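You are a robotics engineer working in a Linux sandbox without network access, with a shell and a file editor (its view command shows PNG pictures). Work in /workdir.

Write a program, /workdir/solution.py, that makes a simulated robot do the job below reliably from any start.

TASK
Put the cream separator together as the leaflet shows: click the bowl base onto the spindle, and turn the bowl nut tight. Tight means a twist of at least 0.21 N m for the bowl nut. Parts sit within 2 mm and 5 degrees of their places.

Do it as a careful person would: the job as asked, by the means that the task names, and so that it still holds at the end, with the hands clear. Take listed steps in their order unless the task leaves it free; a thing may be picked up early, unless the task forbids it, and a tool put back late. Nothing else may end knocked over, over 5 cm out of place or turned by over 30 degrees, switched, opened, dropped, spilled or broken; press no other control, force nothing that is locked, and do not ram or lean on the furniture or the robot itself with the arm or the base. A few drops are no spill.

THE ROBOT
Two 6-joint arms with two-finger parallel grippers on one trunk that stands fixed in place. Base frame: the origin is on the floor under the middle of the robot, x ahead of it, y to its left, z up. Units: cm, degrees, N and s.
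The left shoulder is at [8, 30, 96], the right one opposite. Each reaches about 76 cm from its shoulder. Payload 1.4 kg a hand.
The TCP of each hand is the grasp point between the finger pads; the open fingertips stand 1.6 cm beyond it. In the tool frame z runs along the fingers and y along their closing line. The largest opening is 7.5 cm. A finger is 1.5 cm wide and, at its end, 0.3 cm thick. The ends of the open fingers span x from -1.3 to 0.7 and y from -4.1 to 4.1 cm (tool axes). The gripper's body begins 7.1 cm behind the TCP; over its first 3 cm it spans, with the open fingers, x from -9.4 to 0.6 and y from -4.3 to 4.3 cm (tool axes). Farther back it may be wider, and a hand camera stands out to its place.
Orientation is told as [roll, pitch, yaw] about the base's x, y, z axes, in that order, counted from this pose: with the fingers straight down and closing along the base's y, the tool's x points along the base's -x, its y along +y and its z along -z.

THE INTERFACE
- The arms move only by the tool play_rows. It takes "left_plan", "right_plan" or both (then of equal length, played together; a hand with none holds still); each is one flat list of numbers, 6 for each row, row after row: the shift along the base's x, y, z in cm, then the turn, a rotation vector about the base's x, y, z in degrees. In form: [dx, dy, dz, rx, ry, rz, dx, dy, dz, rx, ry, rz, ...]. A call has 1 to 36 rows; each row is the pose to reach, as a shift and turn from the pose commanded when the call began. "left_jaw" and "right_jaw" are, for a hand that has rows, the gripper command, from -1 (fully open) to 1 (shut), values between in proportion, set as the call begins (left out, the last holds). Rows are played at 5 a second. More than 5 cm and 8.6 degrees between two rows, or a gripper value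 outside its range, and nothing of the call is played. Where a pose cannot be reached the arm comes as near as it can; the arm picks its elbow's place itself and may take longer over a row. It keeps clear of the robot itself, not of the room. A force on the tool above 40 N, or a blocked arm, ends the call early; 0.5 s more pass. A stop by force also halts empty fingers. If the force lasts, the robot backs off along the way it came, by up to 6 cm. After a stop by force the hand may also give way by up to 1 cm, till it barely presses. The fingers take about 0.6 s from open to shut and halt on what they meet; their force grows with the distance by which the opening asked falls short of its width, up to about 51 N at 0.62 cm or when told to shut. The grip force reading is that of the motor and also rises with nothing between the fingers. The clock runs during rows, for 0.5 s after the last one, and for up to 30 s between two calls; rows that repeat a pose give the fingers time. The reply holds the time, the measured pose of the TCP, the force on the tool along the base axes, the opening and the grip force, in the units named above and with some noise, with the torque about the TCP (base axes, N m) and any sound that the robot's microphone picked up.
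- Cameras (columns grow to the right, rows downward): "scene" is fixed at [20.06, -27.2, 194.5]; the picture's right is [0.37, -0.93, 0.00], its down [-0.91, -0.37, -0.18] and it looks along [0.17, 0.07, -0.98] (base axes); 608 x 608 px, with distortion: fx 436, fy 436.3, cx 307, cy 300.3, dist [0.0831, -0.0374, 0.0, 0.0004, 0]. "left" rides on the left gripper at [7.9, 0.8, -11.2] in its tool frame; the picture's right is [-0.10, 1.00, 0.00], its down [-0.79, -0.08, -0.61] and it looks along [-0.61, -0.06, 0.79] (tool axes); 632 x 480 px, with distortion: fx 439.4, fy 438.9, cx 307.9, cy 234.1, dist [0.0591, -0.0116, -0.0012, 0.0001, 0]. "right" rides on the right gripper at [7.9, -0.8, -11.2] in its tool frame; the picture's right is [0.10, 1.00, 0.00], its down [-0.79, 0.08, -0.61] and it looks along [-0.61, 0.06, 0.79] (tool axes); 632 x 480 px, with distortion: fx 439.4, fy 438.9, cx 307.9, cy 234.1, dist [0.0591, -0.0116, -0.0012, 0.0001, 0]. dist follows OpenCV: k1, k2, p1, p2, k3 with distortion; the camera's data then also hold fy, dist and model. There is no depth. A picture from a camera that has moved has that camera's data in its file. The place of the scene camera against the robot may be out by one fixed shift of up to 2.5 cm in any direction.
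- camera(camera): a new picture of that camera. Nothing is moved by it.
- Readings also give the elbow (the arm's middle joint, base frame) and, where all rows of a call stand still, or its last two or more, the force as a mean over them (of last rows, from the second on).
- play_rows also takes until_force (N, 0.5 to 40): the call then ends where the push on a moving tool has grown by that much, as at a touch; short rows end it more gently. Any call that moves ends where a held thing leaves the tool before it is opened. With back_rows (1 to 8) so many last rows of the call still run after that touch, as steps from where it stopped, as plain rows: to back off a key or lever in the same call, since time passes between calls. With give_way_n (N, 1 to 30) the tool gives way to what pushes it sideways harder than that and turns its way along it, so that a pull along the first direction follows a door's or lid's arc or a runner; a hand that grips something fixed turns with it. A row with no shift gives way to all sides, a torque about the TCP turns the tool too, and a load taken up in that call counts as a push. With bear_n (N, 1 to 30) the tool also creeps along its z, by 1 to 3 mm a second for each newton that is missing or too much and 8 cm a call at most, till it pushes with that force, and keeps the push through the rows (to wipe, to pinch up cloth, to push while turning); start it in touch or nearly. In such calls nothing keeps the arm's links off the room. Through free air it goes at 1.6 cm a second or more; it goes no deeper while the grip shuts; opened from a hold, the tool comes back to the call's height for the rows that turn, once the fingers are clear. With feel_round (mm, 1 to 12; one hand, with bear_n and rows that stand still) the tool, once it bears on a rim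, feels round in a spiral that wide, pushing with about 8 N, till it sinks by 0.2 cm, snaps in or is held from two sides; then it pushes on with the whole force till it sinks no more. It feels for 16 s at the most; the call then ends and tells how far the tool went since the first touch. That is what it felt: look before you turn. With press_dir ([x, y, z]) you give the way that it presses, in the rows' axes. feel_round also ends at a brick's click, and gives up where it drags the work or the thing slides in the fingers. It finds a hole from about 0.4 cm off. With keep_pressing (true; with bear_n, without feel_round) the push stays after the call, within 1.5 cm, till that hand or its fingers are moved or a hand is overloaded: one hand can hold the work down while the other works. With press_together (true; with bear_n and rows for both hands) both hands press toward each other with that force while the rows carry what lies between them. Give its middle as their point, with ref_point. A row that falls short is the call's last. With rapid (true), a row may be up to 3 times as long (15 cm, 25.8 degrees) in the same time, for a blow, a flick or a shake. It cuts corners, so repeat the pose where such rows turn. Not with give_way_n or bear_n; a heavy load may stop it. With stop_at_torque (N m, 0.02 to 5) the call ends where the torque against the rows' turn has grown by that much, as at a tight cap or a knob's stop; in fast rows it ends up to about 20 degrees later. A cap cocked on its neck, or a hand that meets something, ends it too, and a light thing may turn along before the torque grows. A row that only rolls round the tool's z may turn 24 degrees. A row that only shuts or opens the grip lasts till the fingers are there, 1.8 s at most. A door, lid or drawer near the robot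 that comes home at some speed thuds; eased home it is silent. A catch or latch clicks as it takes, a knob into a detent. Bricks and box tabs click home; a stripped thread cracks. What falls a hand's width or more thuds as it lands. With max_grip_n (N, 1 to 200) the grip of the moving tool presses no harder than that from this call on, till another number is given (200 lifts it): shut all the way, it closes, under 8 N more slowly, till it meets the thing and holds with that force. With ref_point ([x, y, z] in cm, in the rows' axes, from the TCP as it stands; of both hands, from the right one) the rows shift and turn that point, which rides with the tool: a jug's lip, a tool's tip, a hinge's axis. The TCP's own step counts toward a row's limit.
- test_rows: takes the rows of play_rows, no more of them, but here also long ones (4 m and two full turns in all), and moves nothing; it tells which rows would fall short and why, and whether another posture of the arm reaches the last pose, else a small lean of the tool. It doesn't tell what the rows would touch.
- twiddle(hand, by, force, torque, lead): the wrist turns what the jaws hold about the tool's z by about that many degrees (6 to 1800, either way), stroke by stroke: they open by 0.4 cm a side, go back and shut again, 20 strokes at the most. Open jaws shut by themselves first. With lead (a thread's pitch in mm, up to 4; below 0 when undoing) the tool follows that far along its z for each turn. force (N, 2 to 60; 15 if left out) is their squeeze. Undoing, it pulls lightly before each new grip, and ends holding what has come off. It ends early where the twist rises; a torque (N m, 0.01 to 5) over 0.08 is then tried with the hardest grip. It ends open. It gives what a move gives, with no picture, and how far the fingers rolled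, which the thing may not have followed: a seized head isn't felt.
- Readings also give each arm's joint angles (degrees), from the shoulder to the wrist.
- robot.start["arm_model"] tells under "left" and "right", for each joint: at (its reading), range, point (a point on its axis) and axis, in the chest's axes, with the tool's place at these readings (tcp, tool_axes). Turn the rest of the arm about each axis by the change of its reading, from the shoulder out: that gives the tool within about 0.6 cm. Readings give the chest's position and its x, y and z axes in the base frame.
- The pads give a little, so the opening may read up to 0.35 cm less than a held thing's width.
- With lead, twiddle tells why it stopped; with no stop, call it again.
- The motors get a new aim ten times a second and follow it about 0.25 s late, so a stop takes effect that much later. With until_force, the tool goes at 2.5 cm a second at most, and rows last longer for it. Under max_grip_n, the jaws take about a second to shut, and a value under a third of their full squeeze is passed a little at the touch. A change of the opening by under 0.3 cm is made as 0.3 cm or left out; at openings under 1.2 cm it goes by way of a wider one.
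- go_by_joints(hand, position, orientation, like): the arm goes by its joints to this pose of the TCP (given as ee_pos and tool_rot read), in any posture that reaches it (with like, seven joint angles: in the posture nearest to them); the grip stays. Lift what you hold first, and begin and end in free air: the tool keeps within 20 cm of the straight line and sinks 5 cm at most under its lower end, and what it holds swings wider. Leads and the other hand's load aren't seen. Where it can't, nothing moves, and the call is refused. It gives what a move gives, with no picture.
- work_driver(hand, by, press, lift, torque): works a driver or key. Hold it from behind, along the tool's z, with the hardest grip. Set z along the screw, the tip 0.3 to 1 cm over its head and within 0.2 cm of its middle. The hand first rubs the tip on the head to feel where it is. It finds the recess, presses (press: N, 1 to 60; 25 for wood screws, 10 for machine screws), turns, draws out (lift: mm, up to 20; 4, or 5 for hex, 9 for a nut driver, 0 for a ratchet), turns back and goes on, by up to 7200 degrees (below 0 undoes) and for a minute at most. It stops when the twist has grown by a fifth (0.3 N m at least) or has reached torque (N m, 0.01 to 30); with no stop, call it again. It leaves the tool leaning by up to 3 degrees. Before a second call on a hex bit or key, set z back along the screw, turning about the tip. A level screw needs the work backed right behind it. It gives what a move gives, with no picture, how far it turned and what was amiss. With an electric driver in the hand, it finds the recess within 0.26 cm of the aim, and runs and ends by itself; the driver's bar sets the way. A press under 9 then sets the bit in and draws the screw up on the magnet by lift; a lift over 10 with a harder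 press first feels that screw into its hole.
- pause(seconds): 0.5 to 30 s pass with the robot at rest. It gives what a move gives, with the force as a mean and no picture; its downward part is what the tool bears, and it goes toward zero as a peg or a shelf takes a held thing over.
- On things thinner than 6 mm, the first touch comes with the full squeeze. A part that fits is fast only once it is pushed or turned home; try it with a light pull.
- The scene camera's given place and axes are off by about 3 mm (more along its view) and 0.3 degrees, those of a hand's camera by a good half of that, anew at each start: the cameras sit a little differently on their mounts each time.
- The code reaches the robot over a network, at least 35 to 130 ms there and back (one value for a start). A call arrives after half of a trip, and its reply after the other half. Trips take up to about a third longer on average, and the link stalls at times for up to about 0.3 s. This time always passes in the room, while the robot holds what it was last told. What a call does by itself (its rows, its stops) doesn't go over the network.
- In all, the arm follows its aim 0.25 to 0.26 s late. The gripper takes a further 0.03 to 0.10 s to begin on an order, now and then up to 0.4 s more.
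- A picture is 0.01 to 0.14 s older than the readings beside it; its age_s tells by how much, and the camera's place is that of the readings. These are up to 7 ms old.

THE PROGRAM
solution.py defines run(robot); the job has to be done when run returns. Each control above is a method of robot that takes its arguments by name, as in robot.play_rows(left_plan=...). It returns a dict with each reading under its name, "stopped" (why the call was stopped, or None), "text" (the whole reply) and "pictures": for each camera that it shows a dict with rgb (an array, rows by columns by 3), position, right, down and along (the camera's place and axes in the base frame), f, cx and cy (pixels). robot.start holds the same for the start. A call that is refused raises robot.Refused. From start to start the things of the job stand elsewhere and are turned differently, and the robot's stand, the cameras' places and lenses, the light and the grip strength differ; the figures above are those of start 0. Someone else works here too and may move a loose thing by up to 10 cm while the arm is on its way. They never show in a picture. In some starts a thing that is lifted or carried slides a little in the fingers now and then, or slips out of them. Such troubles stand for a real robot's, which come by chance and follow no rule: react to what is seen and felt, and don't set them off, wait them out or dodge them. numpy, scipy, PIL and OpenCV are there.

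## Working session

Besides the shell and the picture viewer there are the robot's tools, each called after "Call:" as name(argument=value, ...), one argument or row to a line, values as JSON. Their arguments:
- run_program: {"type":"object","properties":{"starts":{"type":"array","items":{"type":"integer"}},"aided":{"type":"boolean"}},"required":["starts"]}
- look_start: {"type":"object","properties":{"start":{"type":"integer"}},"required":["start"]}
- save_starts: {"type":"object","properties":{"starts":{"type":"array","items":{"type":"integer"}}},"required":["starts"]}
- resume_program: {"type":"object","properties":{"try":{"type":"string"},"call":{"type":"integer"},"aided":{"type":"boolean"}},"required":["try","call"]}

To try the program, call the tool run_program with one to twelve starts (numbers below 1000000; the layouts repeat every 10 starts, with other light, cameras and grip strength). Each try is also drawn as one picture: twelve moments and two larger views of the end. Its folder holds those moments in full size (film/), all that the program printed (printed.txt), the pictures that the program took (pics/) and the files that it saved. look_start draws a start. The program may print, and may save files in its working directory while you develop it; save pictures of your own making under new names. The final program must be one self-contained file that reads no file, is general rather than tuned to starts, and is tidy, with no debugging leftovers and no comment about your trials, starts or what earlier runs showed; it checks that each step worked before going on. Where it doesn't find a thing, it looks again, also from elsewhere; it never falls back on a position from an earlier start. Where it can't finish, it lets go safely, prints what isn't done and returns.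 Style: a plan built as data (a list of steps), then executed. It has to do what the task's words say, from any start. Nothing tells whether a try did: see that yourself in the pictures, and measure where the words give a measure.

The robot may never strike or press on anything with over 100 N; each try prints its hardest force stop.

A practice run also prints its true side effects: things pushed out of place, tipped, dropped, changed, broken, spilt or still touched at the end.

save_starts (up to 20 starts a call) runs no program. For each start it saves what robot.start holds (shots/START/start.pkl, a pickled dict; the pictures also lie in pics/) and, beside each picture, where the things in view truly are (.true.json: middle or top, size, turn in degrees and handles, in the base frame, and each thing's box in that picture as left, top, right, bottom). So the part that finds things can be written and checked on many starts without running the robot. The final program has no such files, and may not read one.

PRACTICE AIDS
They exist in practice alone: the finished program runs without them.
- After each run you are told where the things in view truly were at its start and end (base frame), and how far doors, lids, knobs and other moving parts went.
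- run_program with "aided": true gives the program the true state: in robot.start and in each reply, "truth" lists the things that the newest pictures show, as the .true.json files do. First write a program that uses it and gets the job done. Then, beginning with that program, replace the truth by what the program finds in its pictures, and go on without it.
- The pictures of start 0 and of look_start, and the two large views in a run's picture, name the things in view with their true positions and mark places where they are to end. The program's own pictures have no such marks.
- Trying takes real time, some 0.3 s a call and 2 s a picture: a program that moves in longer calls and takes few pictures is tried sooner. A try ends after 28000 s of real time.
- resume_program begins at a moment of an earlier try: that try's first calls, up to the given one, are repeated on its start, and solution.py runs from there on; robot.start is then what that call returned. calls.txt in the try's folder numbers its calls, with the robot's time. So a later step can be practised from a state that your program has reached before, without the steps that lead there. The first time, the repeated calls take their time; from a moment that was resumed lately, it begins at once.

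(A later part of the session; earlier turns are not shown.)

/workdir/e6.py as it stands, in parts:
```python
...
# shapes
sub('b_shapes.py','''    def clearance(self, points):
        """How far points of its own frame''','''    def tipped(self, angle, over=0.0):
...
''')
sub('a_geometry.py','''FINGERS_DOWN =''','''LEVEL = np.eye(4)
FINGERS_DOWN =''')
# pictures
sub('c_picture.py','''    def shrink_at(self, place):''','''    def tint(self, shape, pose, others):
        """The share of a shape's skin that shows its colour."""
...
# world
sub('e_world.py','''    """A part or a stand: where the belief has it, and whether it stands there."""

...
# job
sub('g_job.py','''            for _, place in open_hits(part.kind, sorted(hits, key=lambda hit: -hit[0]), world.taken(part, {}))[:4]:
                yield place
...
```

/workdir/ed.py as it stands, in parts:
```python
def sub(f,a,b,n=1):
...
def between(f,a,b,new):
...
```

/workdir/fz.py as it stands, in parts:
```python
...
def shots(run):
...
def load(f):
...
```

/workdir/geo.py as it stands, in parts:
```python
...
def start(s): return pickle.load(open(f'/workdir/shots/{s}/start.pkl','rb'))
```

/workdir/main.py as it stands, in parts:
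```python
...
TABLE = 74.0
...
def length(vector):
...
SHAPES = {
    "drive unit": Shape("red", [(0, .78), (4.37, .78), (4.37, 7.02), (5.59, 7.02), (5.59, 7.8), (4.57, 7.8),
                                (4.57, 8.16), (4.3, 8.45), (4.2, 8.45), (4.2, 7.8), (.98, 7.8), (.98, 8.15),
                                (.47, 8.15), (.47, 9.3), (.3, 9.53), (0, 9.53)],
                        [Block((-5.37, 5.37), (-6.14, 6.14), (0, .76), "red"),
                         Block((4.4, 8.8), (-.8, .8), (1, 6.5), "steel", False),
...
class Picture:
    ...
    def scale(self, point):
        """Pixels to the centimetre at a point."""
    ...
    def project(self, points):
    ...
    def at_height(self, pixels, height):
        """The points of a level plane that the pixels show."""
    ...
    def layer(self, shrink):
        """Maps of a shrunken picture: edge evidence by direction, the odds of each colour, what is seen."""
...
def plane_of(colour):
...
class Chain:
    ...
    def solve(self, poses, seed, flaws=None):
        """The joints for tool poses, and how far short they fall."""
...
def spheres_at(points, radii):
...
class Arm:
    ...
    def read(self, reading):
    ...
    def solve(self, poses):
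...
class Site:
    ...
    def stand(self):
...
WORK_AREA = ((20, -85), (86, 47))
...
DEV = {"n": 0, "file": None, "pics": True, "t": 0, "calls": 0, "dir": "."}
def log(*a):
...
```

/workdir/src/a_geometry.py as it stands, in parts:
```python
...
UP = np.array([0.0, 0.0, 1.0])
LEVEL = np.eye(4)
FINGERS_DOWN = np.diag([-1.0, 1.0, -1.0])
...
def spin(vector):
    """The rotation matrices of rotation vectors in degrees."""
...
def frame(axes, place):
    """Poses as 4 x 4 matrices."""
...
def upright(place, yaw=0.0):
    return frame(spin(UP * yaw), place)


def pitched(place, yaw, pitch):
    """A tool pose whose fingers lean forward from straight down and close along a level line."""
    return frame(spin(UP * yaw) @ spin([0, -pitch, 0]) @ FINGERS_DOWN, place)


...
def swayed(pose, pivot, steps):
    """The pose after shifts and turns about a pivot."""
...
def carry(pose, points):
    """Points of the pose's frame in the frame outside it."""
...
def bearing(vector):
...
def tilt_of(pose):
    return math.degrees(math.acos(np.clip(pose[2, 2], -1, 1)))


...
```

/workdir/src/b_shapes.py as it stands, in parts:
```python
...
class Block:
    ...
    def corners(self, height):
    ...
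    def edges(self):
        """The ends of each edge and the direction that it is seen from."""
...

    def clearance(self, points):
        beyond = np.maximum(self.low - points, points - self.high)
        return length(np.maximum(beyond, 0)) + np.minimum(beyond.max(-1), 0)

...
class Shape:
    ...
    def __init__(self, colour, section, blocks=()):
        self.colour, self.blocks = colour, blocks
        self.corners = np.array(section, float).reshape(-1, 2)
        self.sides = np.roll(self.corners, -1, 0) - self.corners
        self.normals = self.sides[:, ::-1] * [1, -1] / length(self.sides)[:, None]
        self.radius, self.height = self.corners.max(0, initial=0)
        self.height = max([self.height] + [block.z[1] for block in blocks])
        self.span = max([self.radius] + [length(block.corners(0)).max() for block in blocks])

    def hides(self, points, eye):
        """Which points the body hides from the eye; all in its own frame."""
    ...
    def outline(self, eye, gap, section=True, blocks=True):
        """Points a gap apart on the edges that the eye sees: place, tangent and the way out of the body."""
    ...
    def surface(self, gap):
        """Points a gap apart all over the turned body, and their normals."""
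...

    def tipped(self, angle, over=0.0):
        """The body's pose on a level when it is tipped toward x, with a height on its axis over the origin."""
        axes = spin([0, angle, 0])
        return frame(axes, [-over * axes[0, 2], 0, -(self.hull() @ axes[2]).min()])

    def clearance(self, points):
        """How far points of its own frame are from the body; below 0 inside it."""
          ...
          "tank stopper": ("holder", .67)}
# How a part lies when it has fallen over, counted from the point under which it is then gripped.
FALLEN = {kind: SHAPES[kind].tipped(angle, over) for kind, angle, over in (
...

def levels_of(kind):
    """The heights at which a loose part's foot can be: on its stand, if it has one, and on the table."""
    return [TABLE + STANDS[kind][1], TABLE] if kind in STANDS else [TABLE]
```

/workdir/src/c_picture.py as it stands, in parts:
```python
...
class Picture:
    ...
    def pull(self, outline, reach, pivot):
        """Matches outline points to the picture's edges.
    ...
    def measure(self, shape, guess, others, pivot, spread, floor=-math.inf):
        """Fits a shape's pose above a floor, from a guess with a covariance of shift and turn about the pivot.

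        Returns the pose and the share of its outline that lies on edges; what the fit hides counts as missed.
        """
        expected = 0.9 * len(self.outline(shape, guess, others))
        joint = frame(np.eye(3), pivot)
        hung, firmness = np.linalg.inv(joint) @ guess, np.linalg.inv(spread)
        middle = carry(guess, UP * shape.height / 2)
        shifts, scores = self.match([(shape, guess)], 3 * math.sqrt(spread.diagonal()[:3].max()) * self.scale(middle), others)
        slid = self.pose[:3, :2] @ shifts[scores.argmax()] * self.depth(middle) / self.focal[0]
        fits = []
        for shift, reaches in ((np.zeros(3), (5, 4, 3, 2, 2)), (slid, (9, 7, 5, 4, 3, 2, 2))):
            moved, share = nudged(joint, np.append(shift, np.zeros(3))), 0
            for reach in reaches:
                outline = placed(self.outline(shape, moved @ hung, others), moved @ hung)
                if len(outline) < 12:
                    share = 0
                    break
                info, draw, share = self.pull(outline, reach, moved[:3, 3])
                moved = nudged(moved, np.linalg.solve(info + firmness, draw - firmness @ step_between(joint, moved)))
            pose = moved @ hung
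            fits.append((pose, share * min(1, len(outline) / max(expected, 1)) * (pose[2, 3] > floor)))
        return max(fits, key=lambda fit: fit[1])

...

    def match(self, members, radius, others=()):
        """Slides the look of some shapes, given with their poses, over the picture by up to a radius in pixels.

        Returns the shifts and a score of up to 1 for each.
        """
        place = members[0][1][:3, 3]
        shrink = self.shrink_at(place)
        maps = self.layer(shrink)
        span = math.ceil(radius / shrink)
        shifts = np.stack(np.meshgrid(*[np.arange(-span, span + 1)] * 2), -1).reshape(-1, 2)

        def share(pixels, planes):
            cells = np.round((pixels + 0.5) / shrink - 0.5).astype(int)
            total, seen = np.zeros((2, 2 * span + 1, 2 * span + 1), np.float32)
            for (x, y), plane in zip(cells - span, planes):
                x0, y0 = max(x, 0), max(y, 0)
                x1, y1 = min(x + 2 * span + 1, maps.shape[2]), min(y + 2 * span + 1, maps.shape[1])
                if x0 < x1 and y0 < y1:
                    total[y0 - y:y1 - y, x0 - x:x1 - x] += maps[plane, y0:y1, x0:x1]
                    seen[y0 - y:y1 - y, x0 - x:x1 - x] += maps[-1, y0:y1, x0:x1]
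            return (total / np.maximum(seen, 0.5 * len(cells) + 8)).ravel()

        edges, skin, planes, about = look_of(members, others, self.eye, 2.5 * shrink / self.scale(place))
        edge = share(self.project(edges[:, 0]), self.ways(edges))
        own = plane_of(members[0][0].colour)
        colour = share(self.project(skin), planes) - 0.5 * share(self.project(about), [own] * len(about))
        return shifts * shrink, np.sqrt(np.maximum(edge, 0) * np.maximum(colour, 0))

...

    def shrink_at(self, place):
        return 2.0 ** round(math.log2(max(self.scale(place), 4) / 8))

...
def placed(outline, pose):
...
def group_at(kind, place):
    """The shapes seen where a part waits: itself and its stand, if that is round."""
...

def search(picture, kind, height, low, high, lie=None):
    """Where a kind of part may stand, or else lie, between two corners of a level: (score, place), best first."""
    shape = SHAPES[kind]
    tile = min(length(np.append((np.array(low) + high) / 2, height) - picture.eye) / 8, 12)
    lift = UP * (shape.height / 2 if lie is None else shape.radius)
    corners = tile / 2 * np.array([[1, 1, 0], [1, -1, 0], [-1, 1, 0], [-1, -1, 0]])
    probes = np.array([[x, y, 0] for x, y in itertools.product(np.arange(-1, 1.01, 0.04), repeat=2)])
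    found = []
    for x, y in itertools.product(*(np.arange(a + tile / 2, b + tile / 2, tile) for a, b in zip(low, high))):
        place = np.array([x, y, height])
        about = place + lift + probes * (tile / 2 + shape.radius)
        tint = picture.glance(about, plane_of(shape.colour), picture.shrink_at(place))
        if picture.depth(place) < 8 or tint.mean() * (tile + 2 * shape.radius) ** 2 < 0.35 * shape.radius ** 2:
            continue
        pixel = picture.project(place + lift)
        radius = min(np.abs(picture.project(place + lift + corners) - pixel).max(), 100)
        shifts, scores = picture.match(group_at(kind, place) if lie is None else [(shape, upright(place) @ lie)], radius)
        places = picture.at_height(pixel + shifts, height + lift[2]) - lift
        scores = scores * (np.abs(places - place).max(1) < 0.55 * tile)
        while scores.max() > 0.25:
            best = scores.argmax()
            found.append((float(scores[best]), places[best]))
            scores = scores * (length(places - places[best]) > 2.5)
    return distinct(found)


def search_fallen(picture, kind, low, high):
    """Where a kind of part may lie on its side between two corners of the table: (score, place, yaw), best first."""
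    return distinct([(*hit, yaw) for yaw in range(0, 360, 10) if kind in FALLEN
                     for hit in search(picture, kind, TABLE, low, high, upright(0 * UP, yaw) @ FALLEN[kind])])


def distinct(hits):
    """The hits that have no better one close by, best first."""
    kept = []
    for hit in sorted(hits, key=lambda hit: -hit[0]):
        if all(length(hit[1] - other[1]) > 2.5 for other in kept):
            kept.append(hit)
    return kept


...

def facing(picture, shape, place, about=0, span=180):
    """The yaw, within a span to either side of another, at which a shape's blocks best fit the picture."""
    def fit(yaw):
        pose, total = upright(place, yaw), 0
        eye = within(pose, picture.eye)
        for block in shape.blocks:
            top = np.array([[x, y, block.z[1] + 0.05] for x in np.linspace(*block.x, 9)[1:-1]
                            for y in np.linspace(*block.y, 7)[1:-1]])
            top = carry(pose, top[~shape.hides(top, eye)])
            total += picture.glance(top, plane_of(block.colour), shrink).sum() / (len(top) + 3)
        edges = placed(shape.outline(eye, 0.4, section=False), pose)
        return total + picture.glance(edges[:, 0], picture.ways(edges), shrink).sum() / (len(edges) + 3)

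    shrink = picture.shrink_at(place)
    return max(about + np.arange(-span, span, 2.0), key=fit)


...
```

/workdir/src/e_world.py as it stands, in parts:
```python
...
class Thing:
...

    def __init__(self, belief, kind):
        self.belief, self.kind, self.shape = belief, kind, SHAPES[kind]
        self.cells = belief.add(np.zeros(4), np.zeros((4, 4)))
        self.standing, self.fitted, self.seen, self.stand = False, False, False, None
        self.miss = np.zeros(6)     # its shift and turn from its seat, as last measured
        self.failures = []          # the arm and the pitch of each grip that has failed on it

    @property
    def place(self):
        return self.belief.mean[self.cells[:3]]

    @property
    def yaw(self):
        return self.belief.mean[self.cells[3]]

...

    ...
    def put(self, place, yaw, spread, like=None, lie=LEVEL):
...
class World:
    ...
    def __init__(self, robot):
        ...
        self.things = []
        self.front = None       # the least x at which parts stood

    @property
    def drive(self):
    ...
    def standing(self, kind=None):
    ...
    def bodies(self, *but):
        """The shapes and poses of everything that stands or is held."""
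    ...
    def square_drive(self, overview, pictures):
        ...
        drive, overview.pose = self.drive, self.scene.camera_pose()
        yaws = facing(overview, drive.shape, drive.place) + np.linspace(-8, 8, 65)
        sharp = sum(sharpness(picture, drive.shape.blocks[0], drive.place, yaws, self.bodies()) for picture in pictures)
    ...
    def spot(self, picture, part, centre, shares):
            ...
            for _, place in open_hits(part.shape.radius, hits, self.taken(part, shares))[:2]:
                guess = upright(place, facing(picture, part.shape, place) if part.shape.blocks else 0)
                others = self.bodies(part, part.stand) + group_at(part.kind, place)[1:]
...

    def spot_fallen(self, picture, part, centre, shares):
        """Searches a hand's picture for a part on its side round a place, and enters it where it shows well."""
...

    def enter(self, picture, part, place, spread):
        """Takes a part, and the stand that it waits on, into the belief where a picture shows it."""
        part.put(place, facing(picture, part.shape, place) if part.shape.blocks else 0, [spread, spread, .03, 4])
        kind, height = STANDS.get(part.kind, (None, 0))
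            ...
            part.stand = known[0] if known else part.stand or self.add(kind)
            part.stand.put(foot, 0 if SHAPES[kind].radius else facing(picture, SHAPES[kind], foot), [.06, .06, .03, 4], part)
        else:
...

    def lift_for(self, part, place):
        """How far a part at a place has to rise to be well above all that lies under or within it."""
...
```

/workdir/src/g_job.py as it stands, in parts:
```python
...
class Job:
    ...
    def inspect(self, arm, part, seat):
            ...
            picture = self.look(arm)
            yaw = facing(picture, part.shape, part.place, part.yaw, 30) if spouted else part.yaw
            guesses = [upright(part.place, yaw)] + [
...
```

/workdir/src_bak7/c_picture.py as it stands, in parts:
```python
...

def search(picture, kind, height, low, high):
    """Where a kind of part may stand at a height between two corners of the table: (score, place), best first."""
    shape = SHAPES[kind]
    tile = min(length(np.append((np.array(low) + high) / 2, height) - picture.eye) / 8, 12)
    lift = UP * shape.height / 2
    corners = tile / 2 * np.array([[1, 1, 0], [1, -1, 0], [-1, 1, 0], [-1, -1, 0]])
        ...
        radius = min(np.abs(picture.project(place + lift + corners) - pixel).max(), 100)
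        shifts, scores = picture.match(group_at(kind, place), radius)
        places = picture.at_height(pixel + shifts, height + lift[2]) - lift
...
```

```bash
cd /workdir; cat seals.py; python3 seals.py 023 024 025 026 027 | cut -c1-230
```

```text
import sys,re,glob
for d in sorted(sum([glob.glob(f'runs/{a}*/log.txt') for a in sys.argv[1:]],[])):
    on=False; out=[]
    for l in open(d):
        if 'LEG bowl seal' in l: on=True
        elif 'LEG' in l: on=False
        if not on: continue
        p=l.split()[0].split('|')[1]
        m=re.search(r'left \[.*?\] ([\d.]+) \[(.*?)\]',l)
        if m: v=list(map(float,m[2].split())); out.append('%s s%s xy%.2f z%.2f t%.0f'%(p,m[1][1:],(v[0]**2+v[1]**2)**.5,v[2],(v[3]**2+v[4]**2)**.5))
        if 'squeezed' in l: out.append('SQ'+l.split()[-1])
        m=re.search(r'lowered \[(.*?)\]',l)
        if m: out.append('lo '+' '.join(m[1].split()[:2]))
    if out: print(d[5:].split('/')[0][-3:],' | '.join(out))
t50 lo -0.16 -0.01 | p27 s.96 xy0.12 z0.51 t8 | SQ6.27 | SQ6.29 | p34 s.8 xy0.06 z0.10 t0
t51 lo -0.01 -0.02 | p26 s.94 xy0.04 z0.55 t0 | p28 s.91 xy0.04 z0.10 t0
t52 lo -0.03 0.03 | p25 s.7 xy0.04 z0.86 t1 | p27 s.88 xy0.03 z0.51 t8 | SQ6.32 | SQ6.32 | p33 s.83 xy0.01 z0.08 t0
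t53 lo -0. 0.04 | p26 s.94 xy0.04 z0.45 t7 | SQ6.37 | SQ6.37 | p31 s.76 xy0.02 z0.07 t0
t55 lo -0.02 0.01 | p27 s.94 xy0.04 z0.53 t8 | SQ6.39 | SQ6.35 | p32 s.9 xy0.06 z0.43 t7 | SQ6.35 | SQ6.39 | p38 s.93 xy0.06 z-0.09 t0
t56 lo -0.05 -0.05 | p25 s.72 xy0.04 z0.47 t7 | SQ6.38 | SQ6.38 | p32 s.79 xy0.02 z0.08 t0
t57 lo -0.08 -0.01 | p25 s.96 xy0.04 z0.54 t8 | SQ6.39 | SQ6.3 | p30 s.84 xy0.03 z0.07 t0
t59 lo 0.01 -0.04 | p26 s.51 xy0.05 z0.48 t1 | p30 s.84 xy0.02 z0.05 t0
t70 lo -0.06 0.01 | p26 s.6 xy0.07 z0.46 t7 | SQ6.3 | SQ6.29 | p32 s.88 xy0.10 z0.11 t0
t71 lo -0.29 -0. | p25 s.6 xy0.06 z0.25 t4 | p28 s.86 xy0.07 z0.11 t0
t72 lo -0.01 0.06 | p26 s.89 xy0.07 z0.65 t4 | p29 s.85 xy0.04 z0.07 t0
t73 lo 0.07 -0.02 | p27 s.6 xy0.09 z0.47 t1 | p32 s.85 xy0.08 z0.10 t0
t74 lo -0.05 0.05 | p26 s.88 xy0.04 z0.47 t8 | SQ6.34 | SQ6.38 | p32 s.73 xy0.06 z0.12 t0
t75 lo -0.11 -0.06 | p27 s.6 xy0.05 z0.38 t0 | p30 s.91 xy0.01 z0.07 t0
t76 lo 0.05 -0.04 | p26 s.6 xy0.05 z0.46 t1 | p28 s.91 xy0.07 z0.08 t0
t77 lo -0. 0.03 | p29 s.96 xy0.04 z0.54 t0 | p32 s.88 xy0.03 z0.05 t0
t78 lo -0.03 0.03 | p25 s.61 xy0.07 z0.39 t0 | p28 s.87 xy0.04 z0.07 t0
t79 lo 0.08 0.01 | p25 s.9 xy0.04 z0.69 t0 | p28 s.79 xy0.07 z0.11 t1
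t80 lo -0.03 -0. | p28 s.62 xy0.04 z0.39 t1 | p30 s.89 xy0.06 z0.09 t0
t81 lo -0.02 0.04 | p26 s.94 xy0.07 z0.51 t1 | p29 s.75 xy0.11 z0.11 t1
t82 lo -0.06 0.05 | p33 s.54 xy0.27 z0.35 t2 | p35 s.85 xy0.03 z0.10 t0
t83 lo -0.12 0.06 | p27 s.91 xy0.01 z0.62 t5 | SQ6.27 | SQ6.27 | p33 s.9 xy0.06 z0.01 t0
t84 lo 0.04 -0.05 | p27 s.89 xy0.03 z0.48 t8 | SQ6.38 | SQ6.31 | p34 s.91 xy0.08 z0.08 t0
t85 lo -0.08 -0.07 | p28 s.55 xy0.16 z0.49 t9 | SQ6.4 | SQ6.4 | p33 s.87 xy0.04 z0.04 t0
t86 lo -0.04 0.06 | p34 s.7 xy0.01 z0.53 t5 | SQ6.34 | SQ6.36 | p39 s.68 xy0.03 z0.11 t0
t87 lo -0.19 0.01 | p26 s.57 xy0.05 z0.51 t1 | p29 s.58 xy0.02 z0.37 t1 | SQ6.35 | SQ6.35 | p36 s.8 xy0.02 z0.08 t0
t88 lo -0.15 -0.01 | p23 s.91 xy0.03 z0.67 t1 | p26 s.91 xy0.02 z0.07 t0
t89 lo -0.02 0.07 | p27 s.59 xy0.02 z0.39 t1 | p30 s.57 xy0.08 z0.08 t1
100 lo 0.03 0.07 | p25 s.5 xy0.14 z-0.12 t7 | p26 s.69 xy0.06 z0.59 t3 | p28 s.43 xy0.06 z0.02 t1 | p29 s.68 xy0.08 z-0.04 t1
t92 lo -0. -0.02 | p28 s.94 xy0.04 z0.48 t1 | p30 s.85 xy0.02 z0.09 t0
t93 lo -0.01 0.04 | p26 s.93 xy0.04 z0.48 t8 | SQ6.27 | SQ6.27 | p33 s.84 xy0.04 z0.06 t0
t94 lo -0.03 0.04 | p31 s.57 xy0.04 z0.34 t0 | p34 s.86 xy0.02 z0.05 t0
t97 lo 0.01 0.09 | p25 s.52 xy0.01 z0.52 t0 | p27 s.92 xy0.05 z0.09 t0
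t98 lo -0.02 0.1 | p29 s.69 xy0.10 z0.50 t7 | SQ6.27 | SQ6.27 | p35 s.85 xy0.06 z0.08 t0
```

```bash
cd /workdir; python3 fz.py 031_start107 58.5 -13 83.5 60 260 12; cp v/t.jpg v/a.jpg; python3 fz.py 027_start100 48.5 -33 83.5 60 180 8 v/b.jpg; python3 -c "
import cv2,numpy as np
cv2.imwrite('/workdir/v/t.jpg',np.vstack([cv2.imread('/workdir/v/a.jpg'),cv2.imread('/workdir/v/b.jpg')]))"
```

```text
(no output)
```

View /workdir/v/t.jpg

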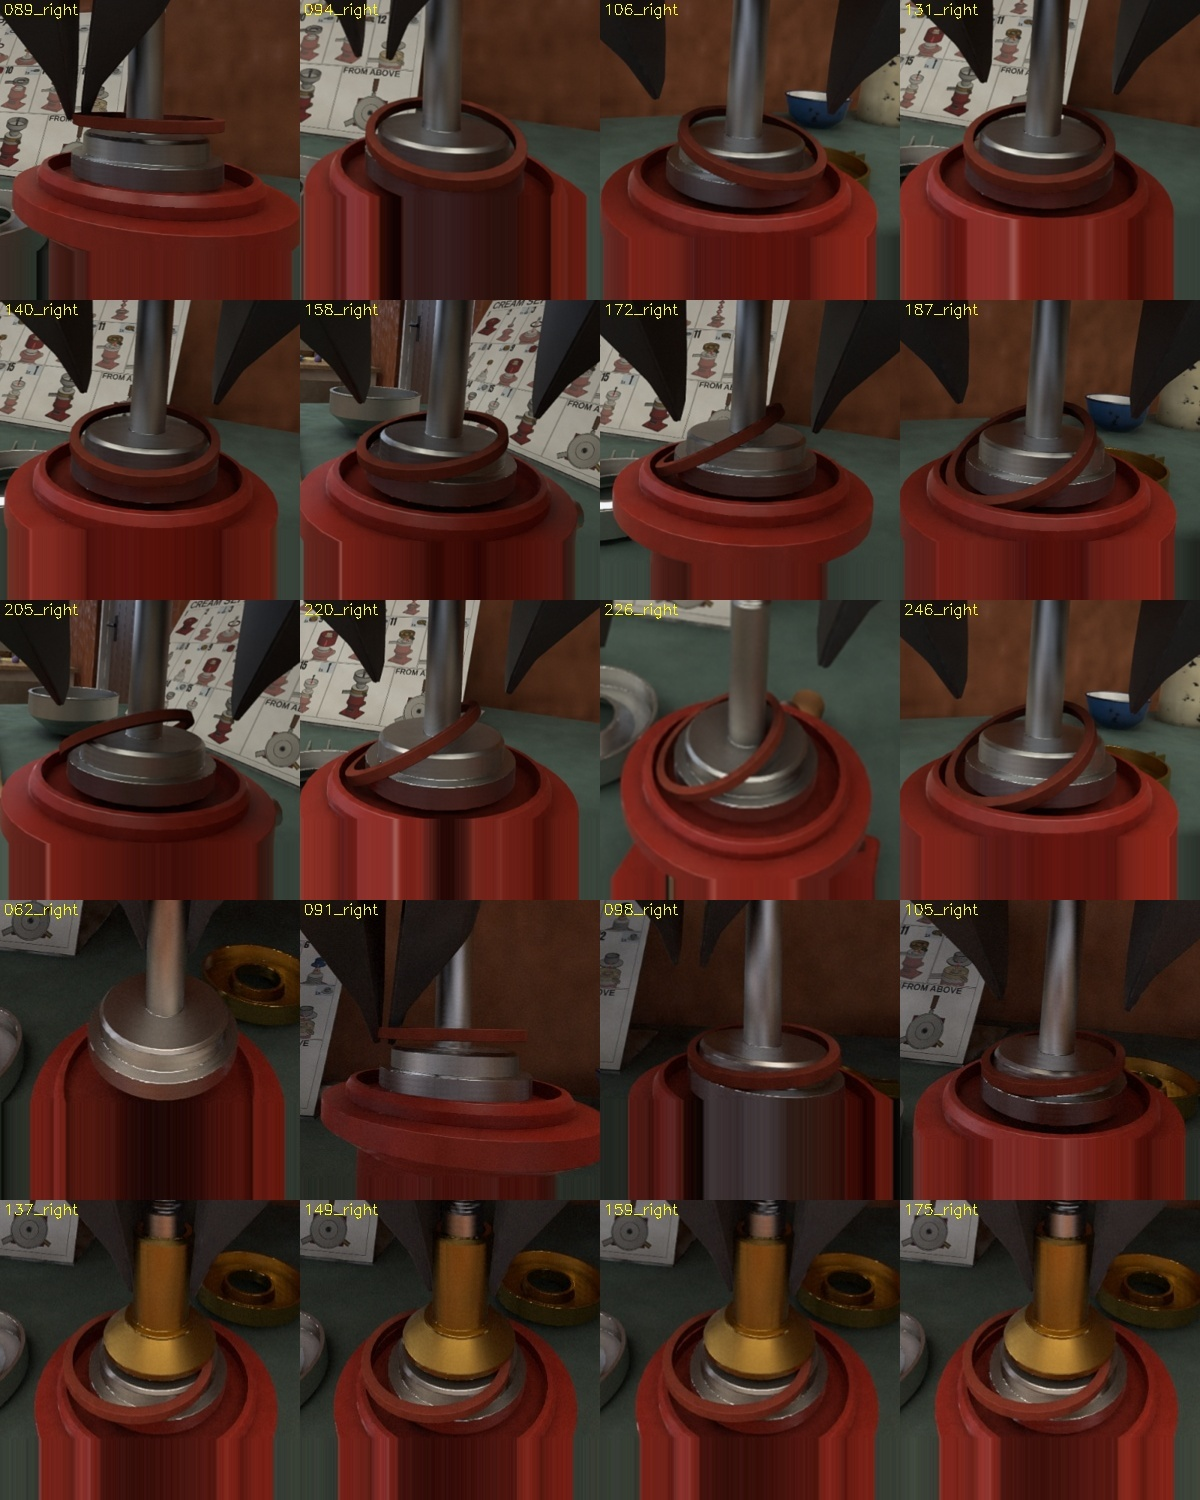

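```bash
cd /workdir; cat > t_nov.py <<'E'
import sys,glob,main
from fz import *
def novelty(before, after, colour):
    change = cv2.GaussianBlur(np.sqrt(after.rgb + np.float32(6)) - np.sqrt(before.rgb + np.float32(6)), (0, 0), 0.8)
    change -= np.median(change, (0, 1))
    maps = after.layer(1)
    strange = 1 - np.maximum(maps[plane_of("table")], maps[plane_of("wood")])
    return np.clip(length(change) - 0.5, 0, 1) * np.maximum(maps[plane_of(colour)], 0.3 * strange) * maps[-1]
C=[('026_start86',567,'bowl guard'),('026_start87',910,'milk tank'),('026_start87',451,'cone disc'),('031_start103',486,'cone disc'),('031_start104',None,'cone disc'),('031_start105',759,'milk float'),('031_start109',None,'cone disc'),('027_start99',None,'bowl base')]
ims=[]
for run,n,kind in C:
    S={k:f for k,f in shots(run) if 'scene' in f}; a=load(S[sorted(S)[1]]); b=load(S[n or max(S)]); sh=SHAPES[kind]
    m=novelty(a,b,sh.colour); sc=b.scale(np.array([55,-15,75])); size=max(sh.radius,1.5)*sc*.6
    s=cv2.GaussianBlur(m,(0,0),size); ys,xs=np.nonzero((s==cv2.dilate(s,np.ones((15,15))))&(s>.04)); P=b.at_height(np.c_[xs,ys],TABLE+1)
    hits=sorted([(round(float(s[y,x]),2),p[:2].round().tolist()) for x,y,p in zip(xs,ys,P) if (p[:2]>WORK_AREA[0]).all() and (p[:2]<np.array(WORK_AREA[1])+8).all()],reverse=True)
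    print(run,kind,hits[:6])
    c=b.project(np.array([58,-15,74.])); im=np.ascontiguousarray(b.rgb[...,::-1])//2; im[...,2]=np.maximum(im[...,2],m*255); im[...,1]=np.maximum(im[...,1],m*255)
    ims.append(cv2.getRectSubPix(im,(400,340),tuple(map(float,c))))
cv2.imwrite('v/t.jpg',np.vstack([np.hstack(ims[:4]),np.hstack(ims[4:])]))
E
python3 t_nov.py
```

```text
026_start86 bowl guard [(0.71, [69.0, -26.0]), (0.41, [60.0, -13.0])]
026_start87 milk tank [(0.63, [60.0, -18.0]), (0.59, [58.0, 24.0]), (0.05, [46.0, -44.0])]
026_start87 cone disc [(0.7, [59.0, -16.0]), (0.53, [48.0, -17.0]), (0.23, [52.0, 6.0]), (0.11, [44.0, -28.0]), (0.1, [51.0, 33.0]), (0.1, [46.0, 33.0])]
031_start103 cone disc [(0.64, [58.0, -14.0]), (0.42, [76.0, -26.0]), (0.35, [63.0, -27.0]), (0.31, [55.0, -30.0]), (0.26, [46.0, 21.0]), (0.26, [39.0, 30.0])]
031_start104 cone disc [(0.98, [66.0, 37.0]), (0.88, [61.0, 40.0]), (0.71, [60.0, -15.0]), (0.37, [41.0, -1.0]), (0.12, [40.0, -18.0]), (0.11, [50.0, -3.0])]
031_start105 milk float [(0.76, [55.0, -31.0]), (0.4, [61.0, -13.0]), (0.32, [67.0, -13.0]), (0.26, [21.0, -75.0])]
031_start109 cone disc [(0.59, [58.0, -11.0]), (0.51, [42.0, -13.0]), (0.22, [52.0, 7.0]), (0.2, [44.0, -30.0]), (0.14, [49.0, 31.0]), (0.13, [44.0, -39.0])]
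027_start99 bowl base [(0.47, [45.0, -14.0]), (0.09, [44.0, -27.0])]
```

View /workdir/v/t.jpg

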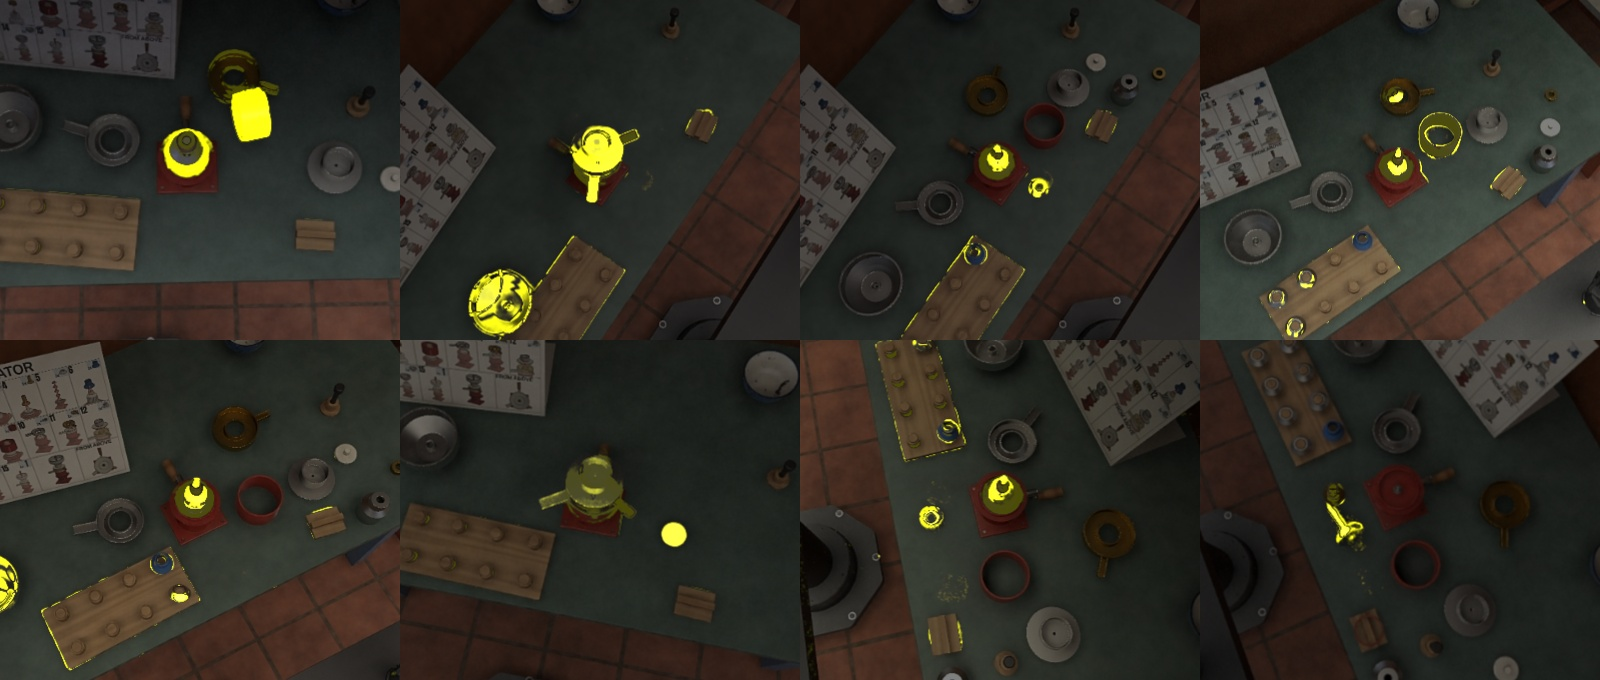

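```bash
cd /workdir; cat ed.py; cat > e7.py <<'E'
from ed import *
sub('a_geometry.py','''    return frame(spin(UP * yaw), place)
''','''    return frame(spin(np.multiply.outer(yaw, UP)), place)
''')
sub('a_geometry.py','''    return frame(spin(UP * yaw) @ spin([0, -pitch, 0]) @ FINGERS_DOWN, place)
''','''    return upright(place, yaw) @ frame(spin(np.multiply.outer(pitch, [0, -1, 0])) @ FINGERS_DOWN, 0 * UP)
''')
sub('a_geometry.py','''    return math.degrees(math.acos(np.clip(pose[2, 2], -1, 1)))
''','''    return np.degrees(np.arccos(np.clip(pose[..., 2, 2], -1, 1)))
''')
between('b_shapes.py','    def tipped(self','    def clearance(self, points):\n        """How far','''    def middle(self, pose):
        return carry(pose, UP * self.height / 2)

    def tipping(self):
        """The lean from which the body no longer falls back onto its foot."""
        foot = self.corners[self.corners[:, 1] == 0, 0].max()
        return math.degrees(math.atan2(foot, self.surface(0.2)[:, 0, 2].mean()))

''')
sub('b_shapes.py','''for block in blocks])

    def hides''','''for block in blocks])
        self.ring = len(self.corners) == 4      # and so the same either way up

    def hides''')
between('b_shapes.py','# How a part lies when','\n\ndef levels_of','')

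sub('c_picture.py','''    def match(self, members, radius, others=()):''','''    def match(self, members, radius, others=(), grain=8):''')
sub('c_picture.py','''        shrink = self.shrink_at(place)
        maps = self.layer(shrink)
        span''','''        shrink = self.shrink_at(place, grain)
        maps = self.layer(shrink)
        span''')
sub('c_picture.py','''    def shrink_at(self, place):
        return 2.0 ** round(math.log2(max(self.scale(place), 4) / 8))''','''    def shrink_at(self, place, grain=8):
        """The layer that has about so many pixels to the centimetre at a place."""
        return 2.0 ** round(math.log2(max(self.scale(place) / grain, 0.5)))''')
sub('c_picture.py','middle = carry(guess, UP * shape.height / 2)','middle = shape.middle(guess)')
sub('c_picture.py','''def search(picture, kind, height, low, high, lie=None):
    """Where a kind of part may stand, or else lie, between two corners of a level: (score, place), best first."""''','''def search(picture, kind, height, low, high):
    """Where a kind of part may stand between two corners of a level: (score, place), best first."""''')
sub('c_picture.py','lift = UP * (shape.height / 2 if lie is None else shape.radius)','lift = UP * shape.height / 2')
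sub('c_picture.py','picture.match(group_at(kind, place) if lie is None else [(shape, upright(place) @ lie)], radius)','picture.match(group_at(kind, place), radius)')
between('c_picture.py','def search_fallen','def distinct','''def novelties(before, after, shape):
    """Where something of a shape's colour has come onto the table between two pictures: (score, place), best first."""
    change = cv2.GaussianBlur(np.sqrt(after.rgb + np.float32(6)) - np.sqrt(before.rgb + np.float32(6)), (0, 0), 0.8)
    own, table, wood = (after.layer(1)[plane_of(colour)] for colour in (shape.colour, "table", "wood"))
    novel = np.clip(length(change - np.median(change, (0, 1))) - 0.5, 0, 1) * after.free
    novel *= np.maximum(own, 0.3 * (1 - np.maximum(table, wood)))
    novel = cv2.GaussianBlur(novel, (0, 0), 0.6 * max(shape.radius, 1.5) * after.scale(UP * TABLE))
    rows, columns = np.nonzero((novel == cv2.dilate(novel, np.ones((15, 15)))) & (novel > 0.08))
    places = after.at_height(np.c_[columns, rows], TABLE + 2) - 2 * UP if len(rows) else []
    return distinct(zip(novel[rows, columns], places))


def attitudes(pictures, shape, place):
    """The poses near a place, and not below it, at which a shape turned any way matches all pictures: best first."""
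    steps = np.arange(-4.5, 4.6, 0.3)
    shifts = np.array(list(itertools.product(steps, steps, np.arange(-1.5, 3, 0.3))))
    grain, hull, found = min(16 / math.hypot(shape.radius, shape.height / 2), 8), shape.hull(), []
    for i, level in enumerate(np.linspace(1, -1, 200)[:100 if shape.ring else None]):
        axes = spin(UP * 137.5 * i) @ spin([0, math.degrees(math.acos(level)), 0])
        pose = frame(axes, place + [*-axes[:2, 2] * shape.height / 2, 1.3 - (hull @ axes[2]).min()])
        middle, total = shape.middle(pose), 0
        for picture in pictures:
            moves, scores = picture.match([(shape, pose)], 6 * picture.scale(middle), grain=grain)
            side = math.isqrt(len(scores))
            cells = (picture.project(middle + shifts) - picture.project(middle) - moves[0]) / (moves[1, 0] - moves[0, 0])
            total += cv2.remap(scores.reshape(side, side), np.float32(cells[None]), None, cv2.INTER_LINEAR)[0]
        found.append((total.max(), frame(axes, pose[:3, 3] + shifts[total.argmax()])))
    return [pose for _, pose in sorted(found, key=lambda hit: -hit[0])]


def measure_jointly(pictures, shape, pose, others):
    """Fits a shape's pose to several pictures. Returns it with the share of its outline that lies on edges."""
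    firmness = np.diag(1 / np.square([.5, .5, .5, 8, 8, 8]))
    for reach in (12, 9, 7, 5, 4, 3, 2, 2):
        outlines = [(picture, placed(picture.outline(shape, pose, others), pose)) for picture in pictures]
        pulls = [picture.pull(outline, reach, shape.middle(pose)) for picture, outline in outlines if len(outline) > 30]
        if len(pulls) < 2:
            return pose, 0
        info, draw, share = (np.mean(terms, 0) for terms in zip(*pulls))
        pose = swayed(pose, shape.middle(pose), np.linalg.solve(info + firmness / len(pulls), draw))
    return pose, share


''')
sub('c_picture.py','''def facing(picture, shape, place, about=0, span=180):
    """The yaw, within a span to either side of another, at which a shape's blocks best fit the picture."""
    def fit(yaw):
        pose, total = upright(place, yaw), 0''','''def facing(picture, shape, start, span=180):
    """The turn about its axis, within a span to either side of a pose, at which a shape's blocks best fit the picture."""
    def fit(turn):
        pose, total = start @ upright(0 * UP, turn), 0''')
sub('c_picture.py','''    shrink = picture.shrink_at(place)
    return max(about + np.arange(-span, span, 2.0), key=fit)''','''    shrink = picture.shrink_at(start[:3, 3])
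    return max(np.arange(-span, span, 2.0), key=fit) if shape.blocks else 0''')

sub('e_world.py','facing(overview, drive.shape, drive.place)','facing(overview, drive.shape, upright(drive.place))')
sub('e_world.py','guess = upright(place, facing(picture, part.shape, place) if part.shape.blocks else 0)','guess = upright(place, facing(picture, part.shape, upright(place)))')
sub('e_world.py','part.put(place, facing(picture, part.shape, place) if part.shape.blocks else 0, [spread','part.put(place, facing(picture, part.shape, upright(place)), [spread')
sub('e_world.py','''            part.stand.put(foot, 0 if SHAPES[kind].radius else facing(picture, SHAPES[kind], foot), [.06, .06, .03, 4], part)''','''            yaw = 0 if SHAPES[kind].radius else facing(picture, SHAPES[kind], upright(foot))
            part.stand.put(foot, yaw, [.06, .06, .03, 4], part)''')
sub('g_job.py','yaw = facing(picture, part.shape, part.place, part.yaw, 30) if spouted else part.yaw','yaw = part.yaw + facing(picture, part.shape, part.pose, 30)')
sub('e_world.py','''    @property
    def fallen(self):
        return tilt_of(self.lie) > 45
''','''    @property
    def askew(self):
        return self.lie is not LEVEL
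''')
between('e_world.py','    def spot_fallen','    def enter(','''    def spot_askew(self, pictures, part, place):
        """Searches the hands' pictures for a part that lies anyhow near a place, and enters it where it shows well."""
        shape, others, fits = part.shape, self.bodies(part), []
        skin = shape.surface(shape.radius / 5)[:, 0]
        for guess in attitudes(pictures, shape, place)[:14]:
            guess = guess @ upright(0 * UP, facing(pictures[0], shape, guess))
            pose, share = measure_jointly(pictures, shape, guess, others)
            gaps = clearance(spheres_at(carry(pose, skin), 0.0)[:, None], others)
            tint = np.mean([picture.tint(shape, pose, others) for picture in pictures])
            log("   askew", round(share, 2), "tint", tint, "gap", gaps.min(), (gaps < 0.05).mean(), shape.middle(pose), tilt_of(pose), bearing(pose[:, 2]))  # DEV
            if -0.5 < gaps.min() < 1 and (gaps < 0.05).mean() < 0.5:
                fits.append((pose, share * min(1, 0.6 + tint)))
        pose, share = max(fits, key=lambda fit: fit[1], default=(None, 0))
        log("  spot askew", part.kind, place, share, pose is not None and (shape.middle(pose), tilt_of(pose), bearing(pose[:, 2])), (DEV.get("truth") or {}).get(part.kind))  # DEV
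        if share > 0.5:
            part.put(pose[:3, 3], 0, [.25, .25, .1, 2], lie=frame(pose[:3, :3], 0 * UP))
            part.stand, part.seen = None, True

''')
between('e_world.py','    def lift_for','@@END@@','') if 0 else None
s=open('src/e_world.py').read(); i=s.index('    def lift_for')
s=s[:i]+'''    def lift_for(self, part, pose):
        """How far a part at a pose has to rise to be well above all that lies under or within it."""
        middle, lowest = part.shape.middle(pose), carry(pose, part.shape.hull())[:, 2].min()
        return max(other.place[2] + other.shape.height + 1 - lowest if length((other.place - middle)[:2])
                   < max(part.shape.radius, other.shape.radius) else 0 for other in self.standing() if other is not part)
'''
s=s.replace('''        self.front = None       # the least x at which parts stood
''','''        self.overview = None    # the scene picture from before anything was moved
        self.front = None       # the least x at which parts stood
''')
open('src/e_world.py','w').write(s)
E
python3 e7.py
```

```text
def sub(f,a,b,n=1):
    s=open('/workdir/src/'+f).read(); assert a in s,(f,a); open('/workdir/src/'+f,'w').write(s.replace(a,b) if n==0 else s.replace(a,b,n))
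def between(f,a,b,new):
    s=open('/workdir/src/'+f).read(); i=s.index(a); j=s.index(b,i) if b else len(s); open('/workdir/src/'+f,'w').write(s[:i]+new+s[j:])
```

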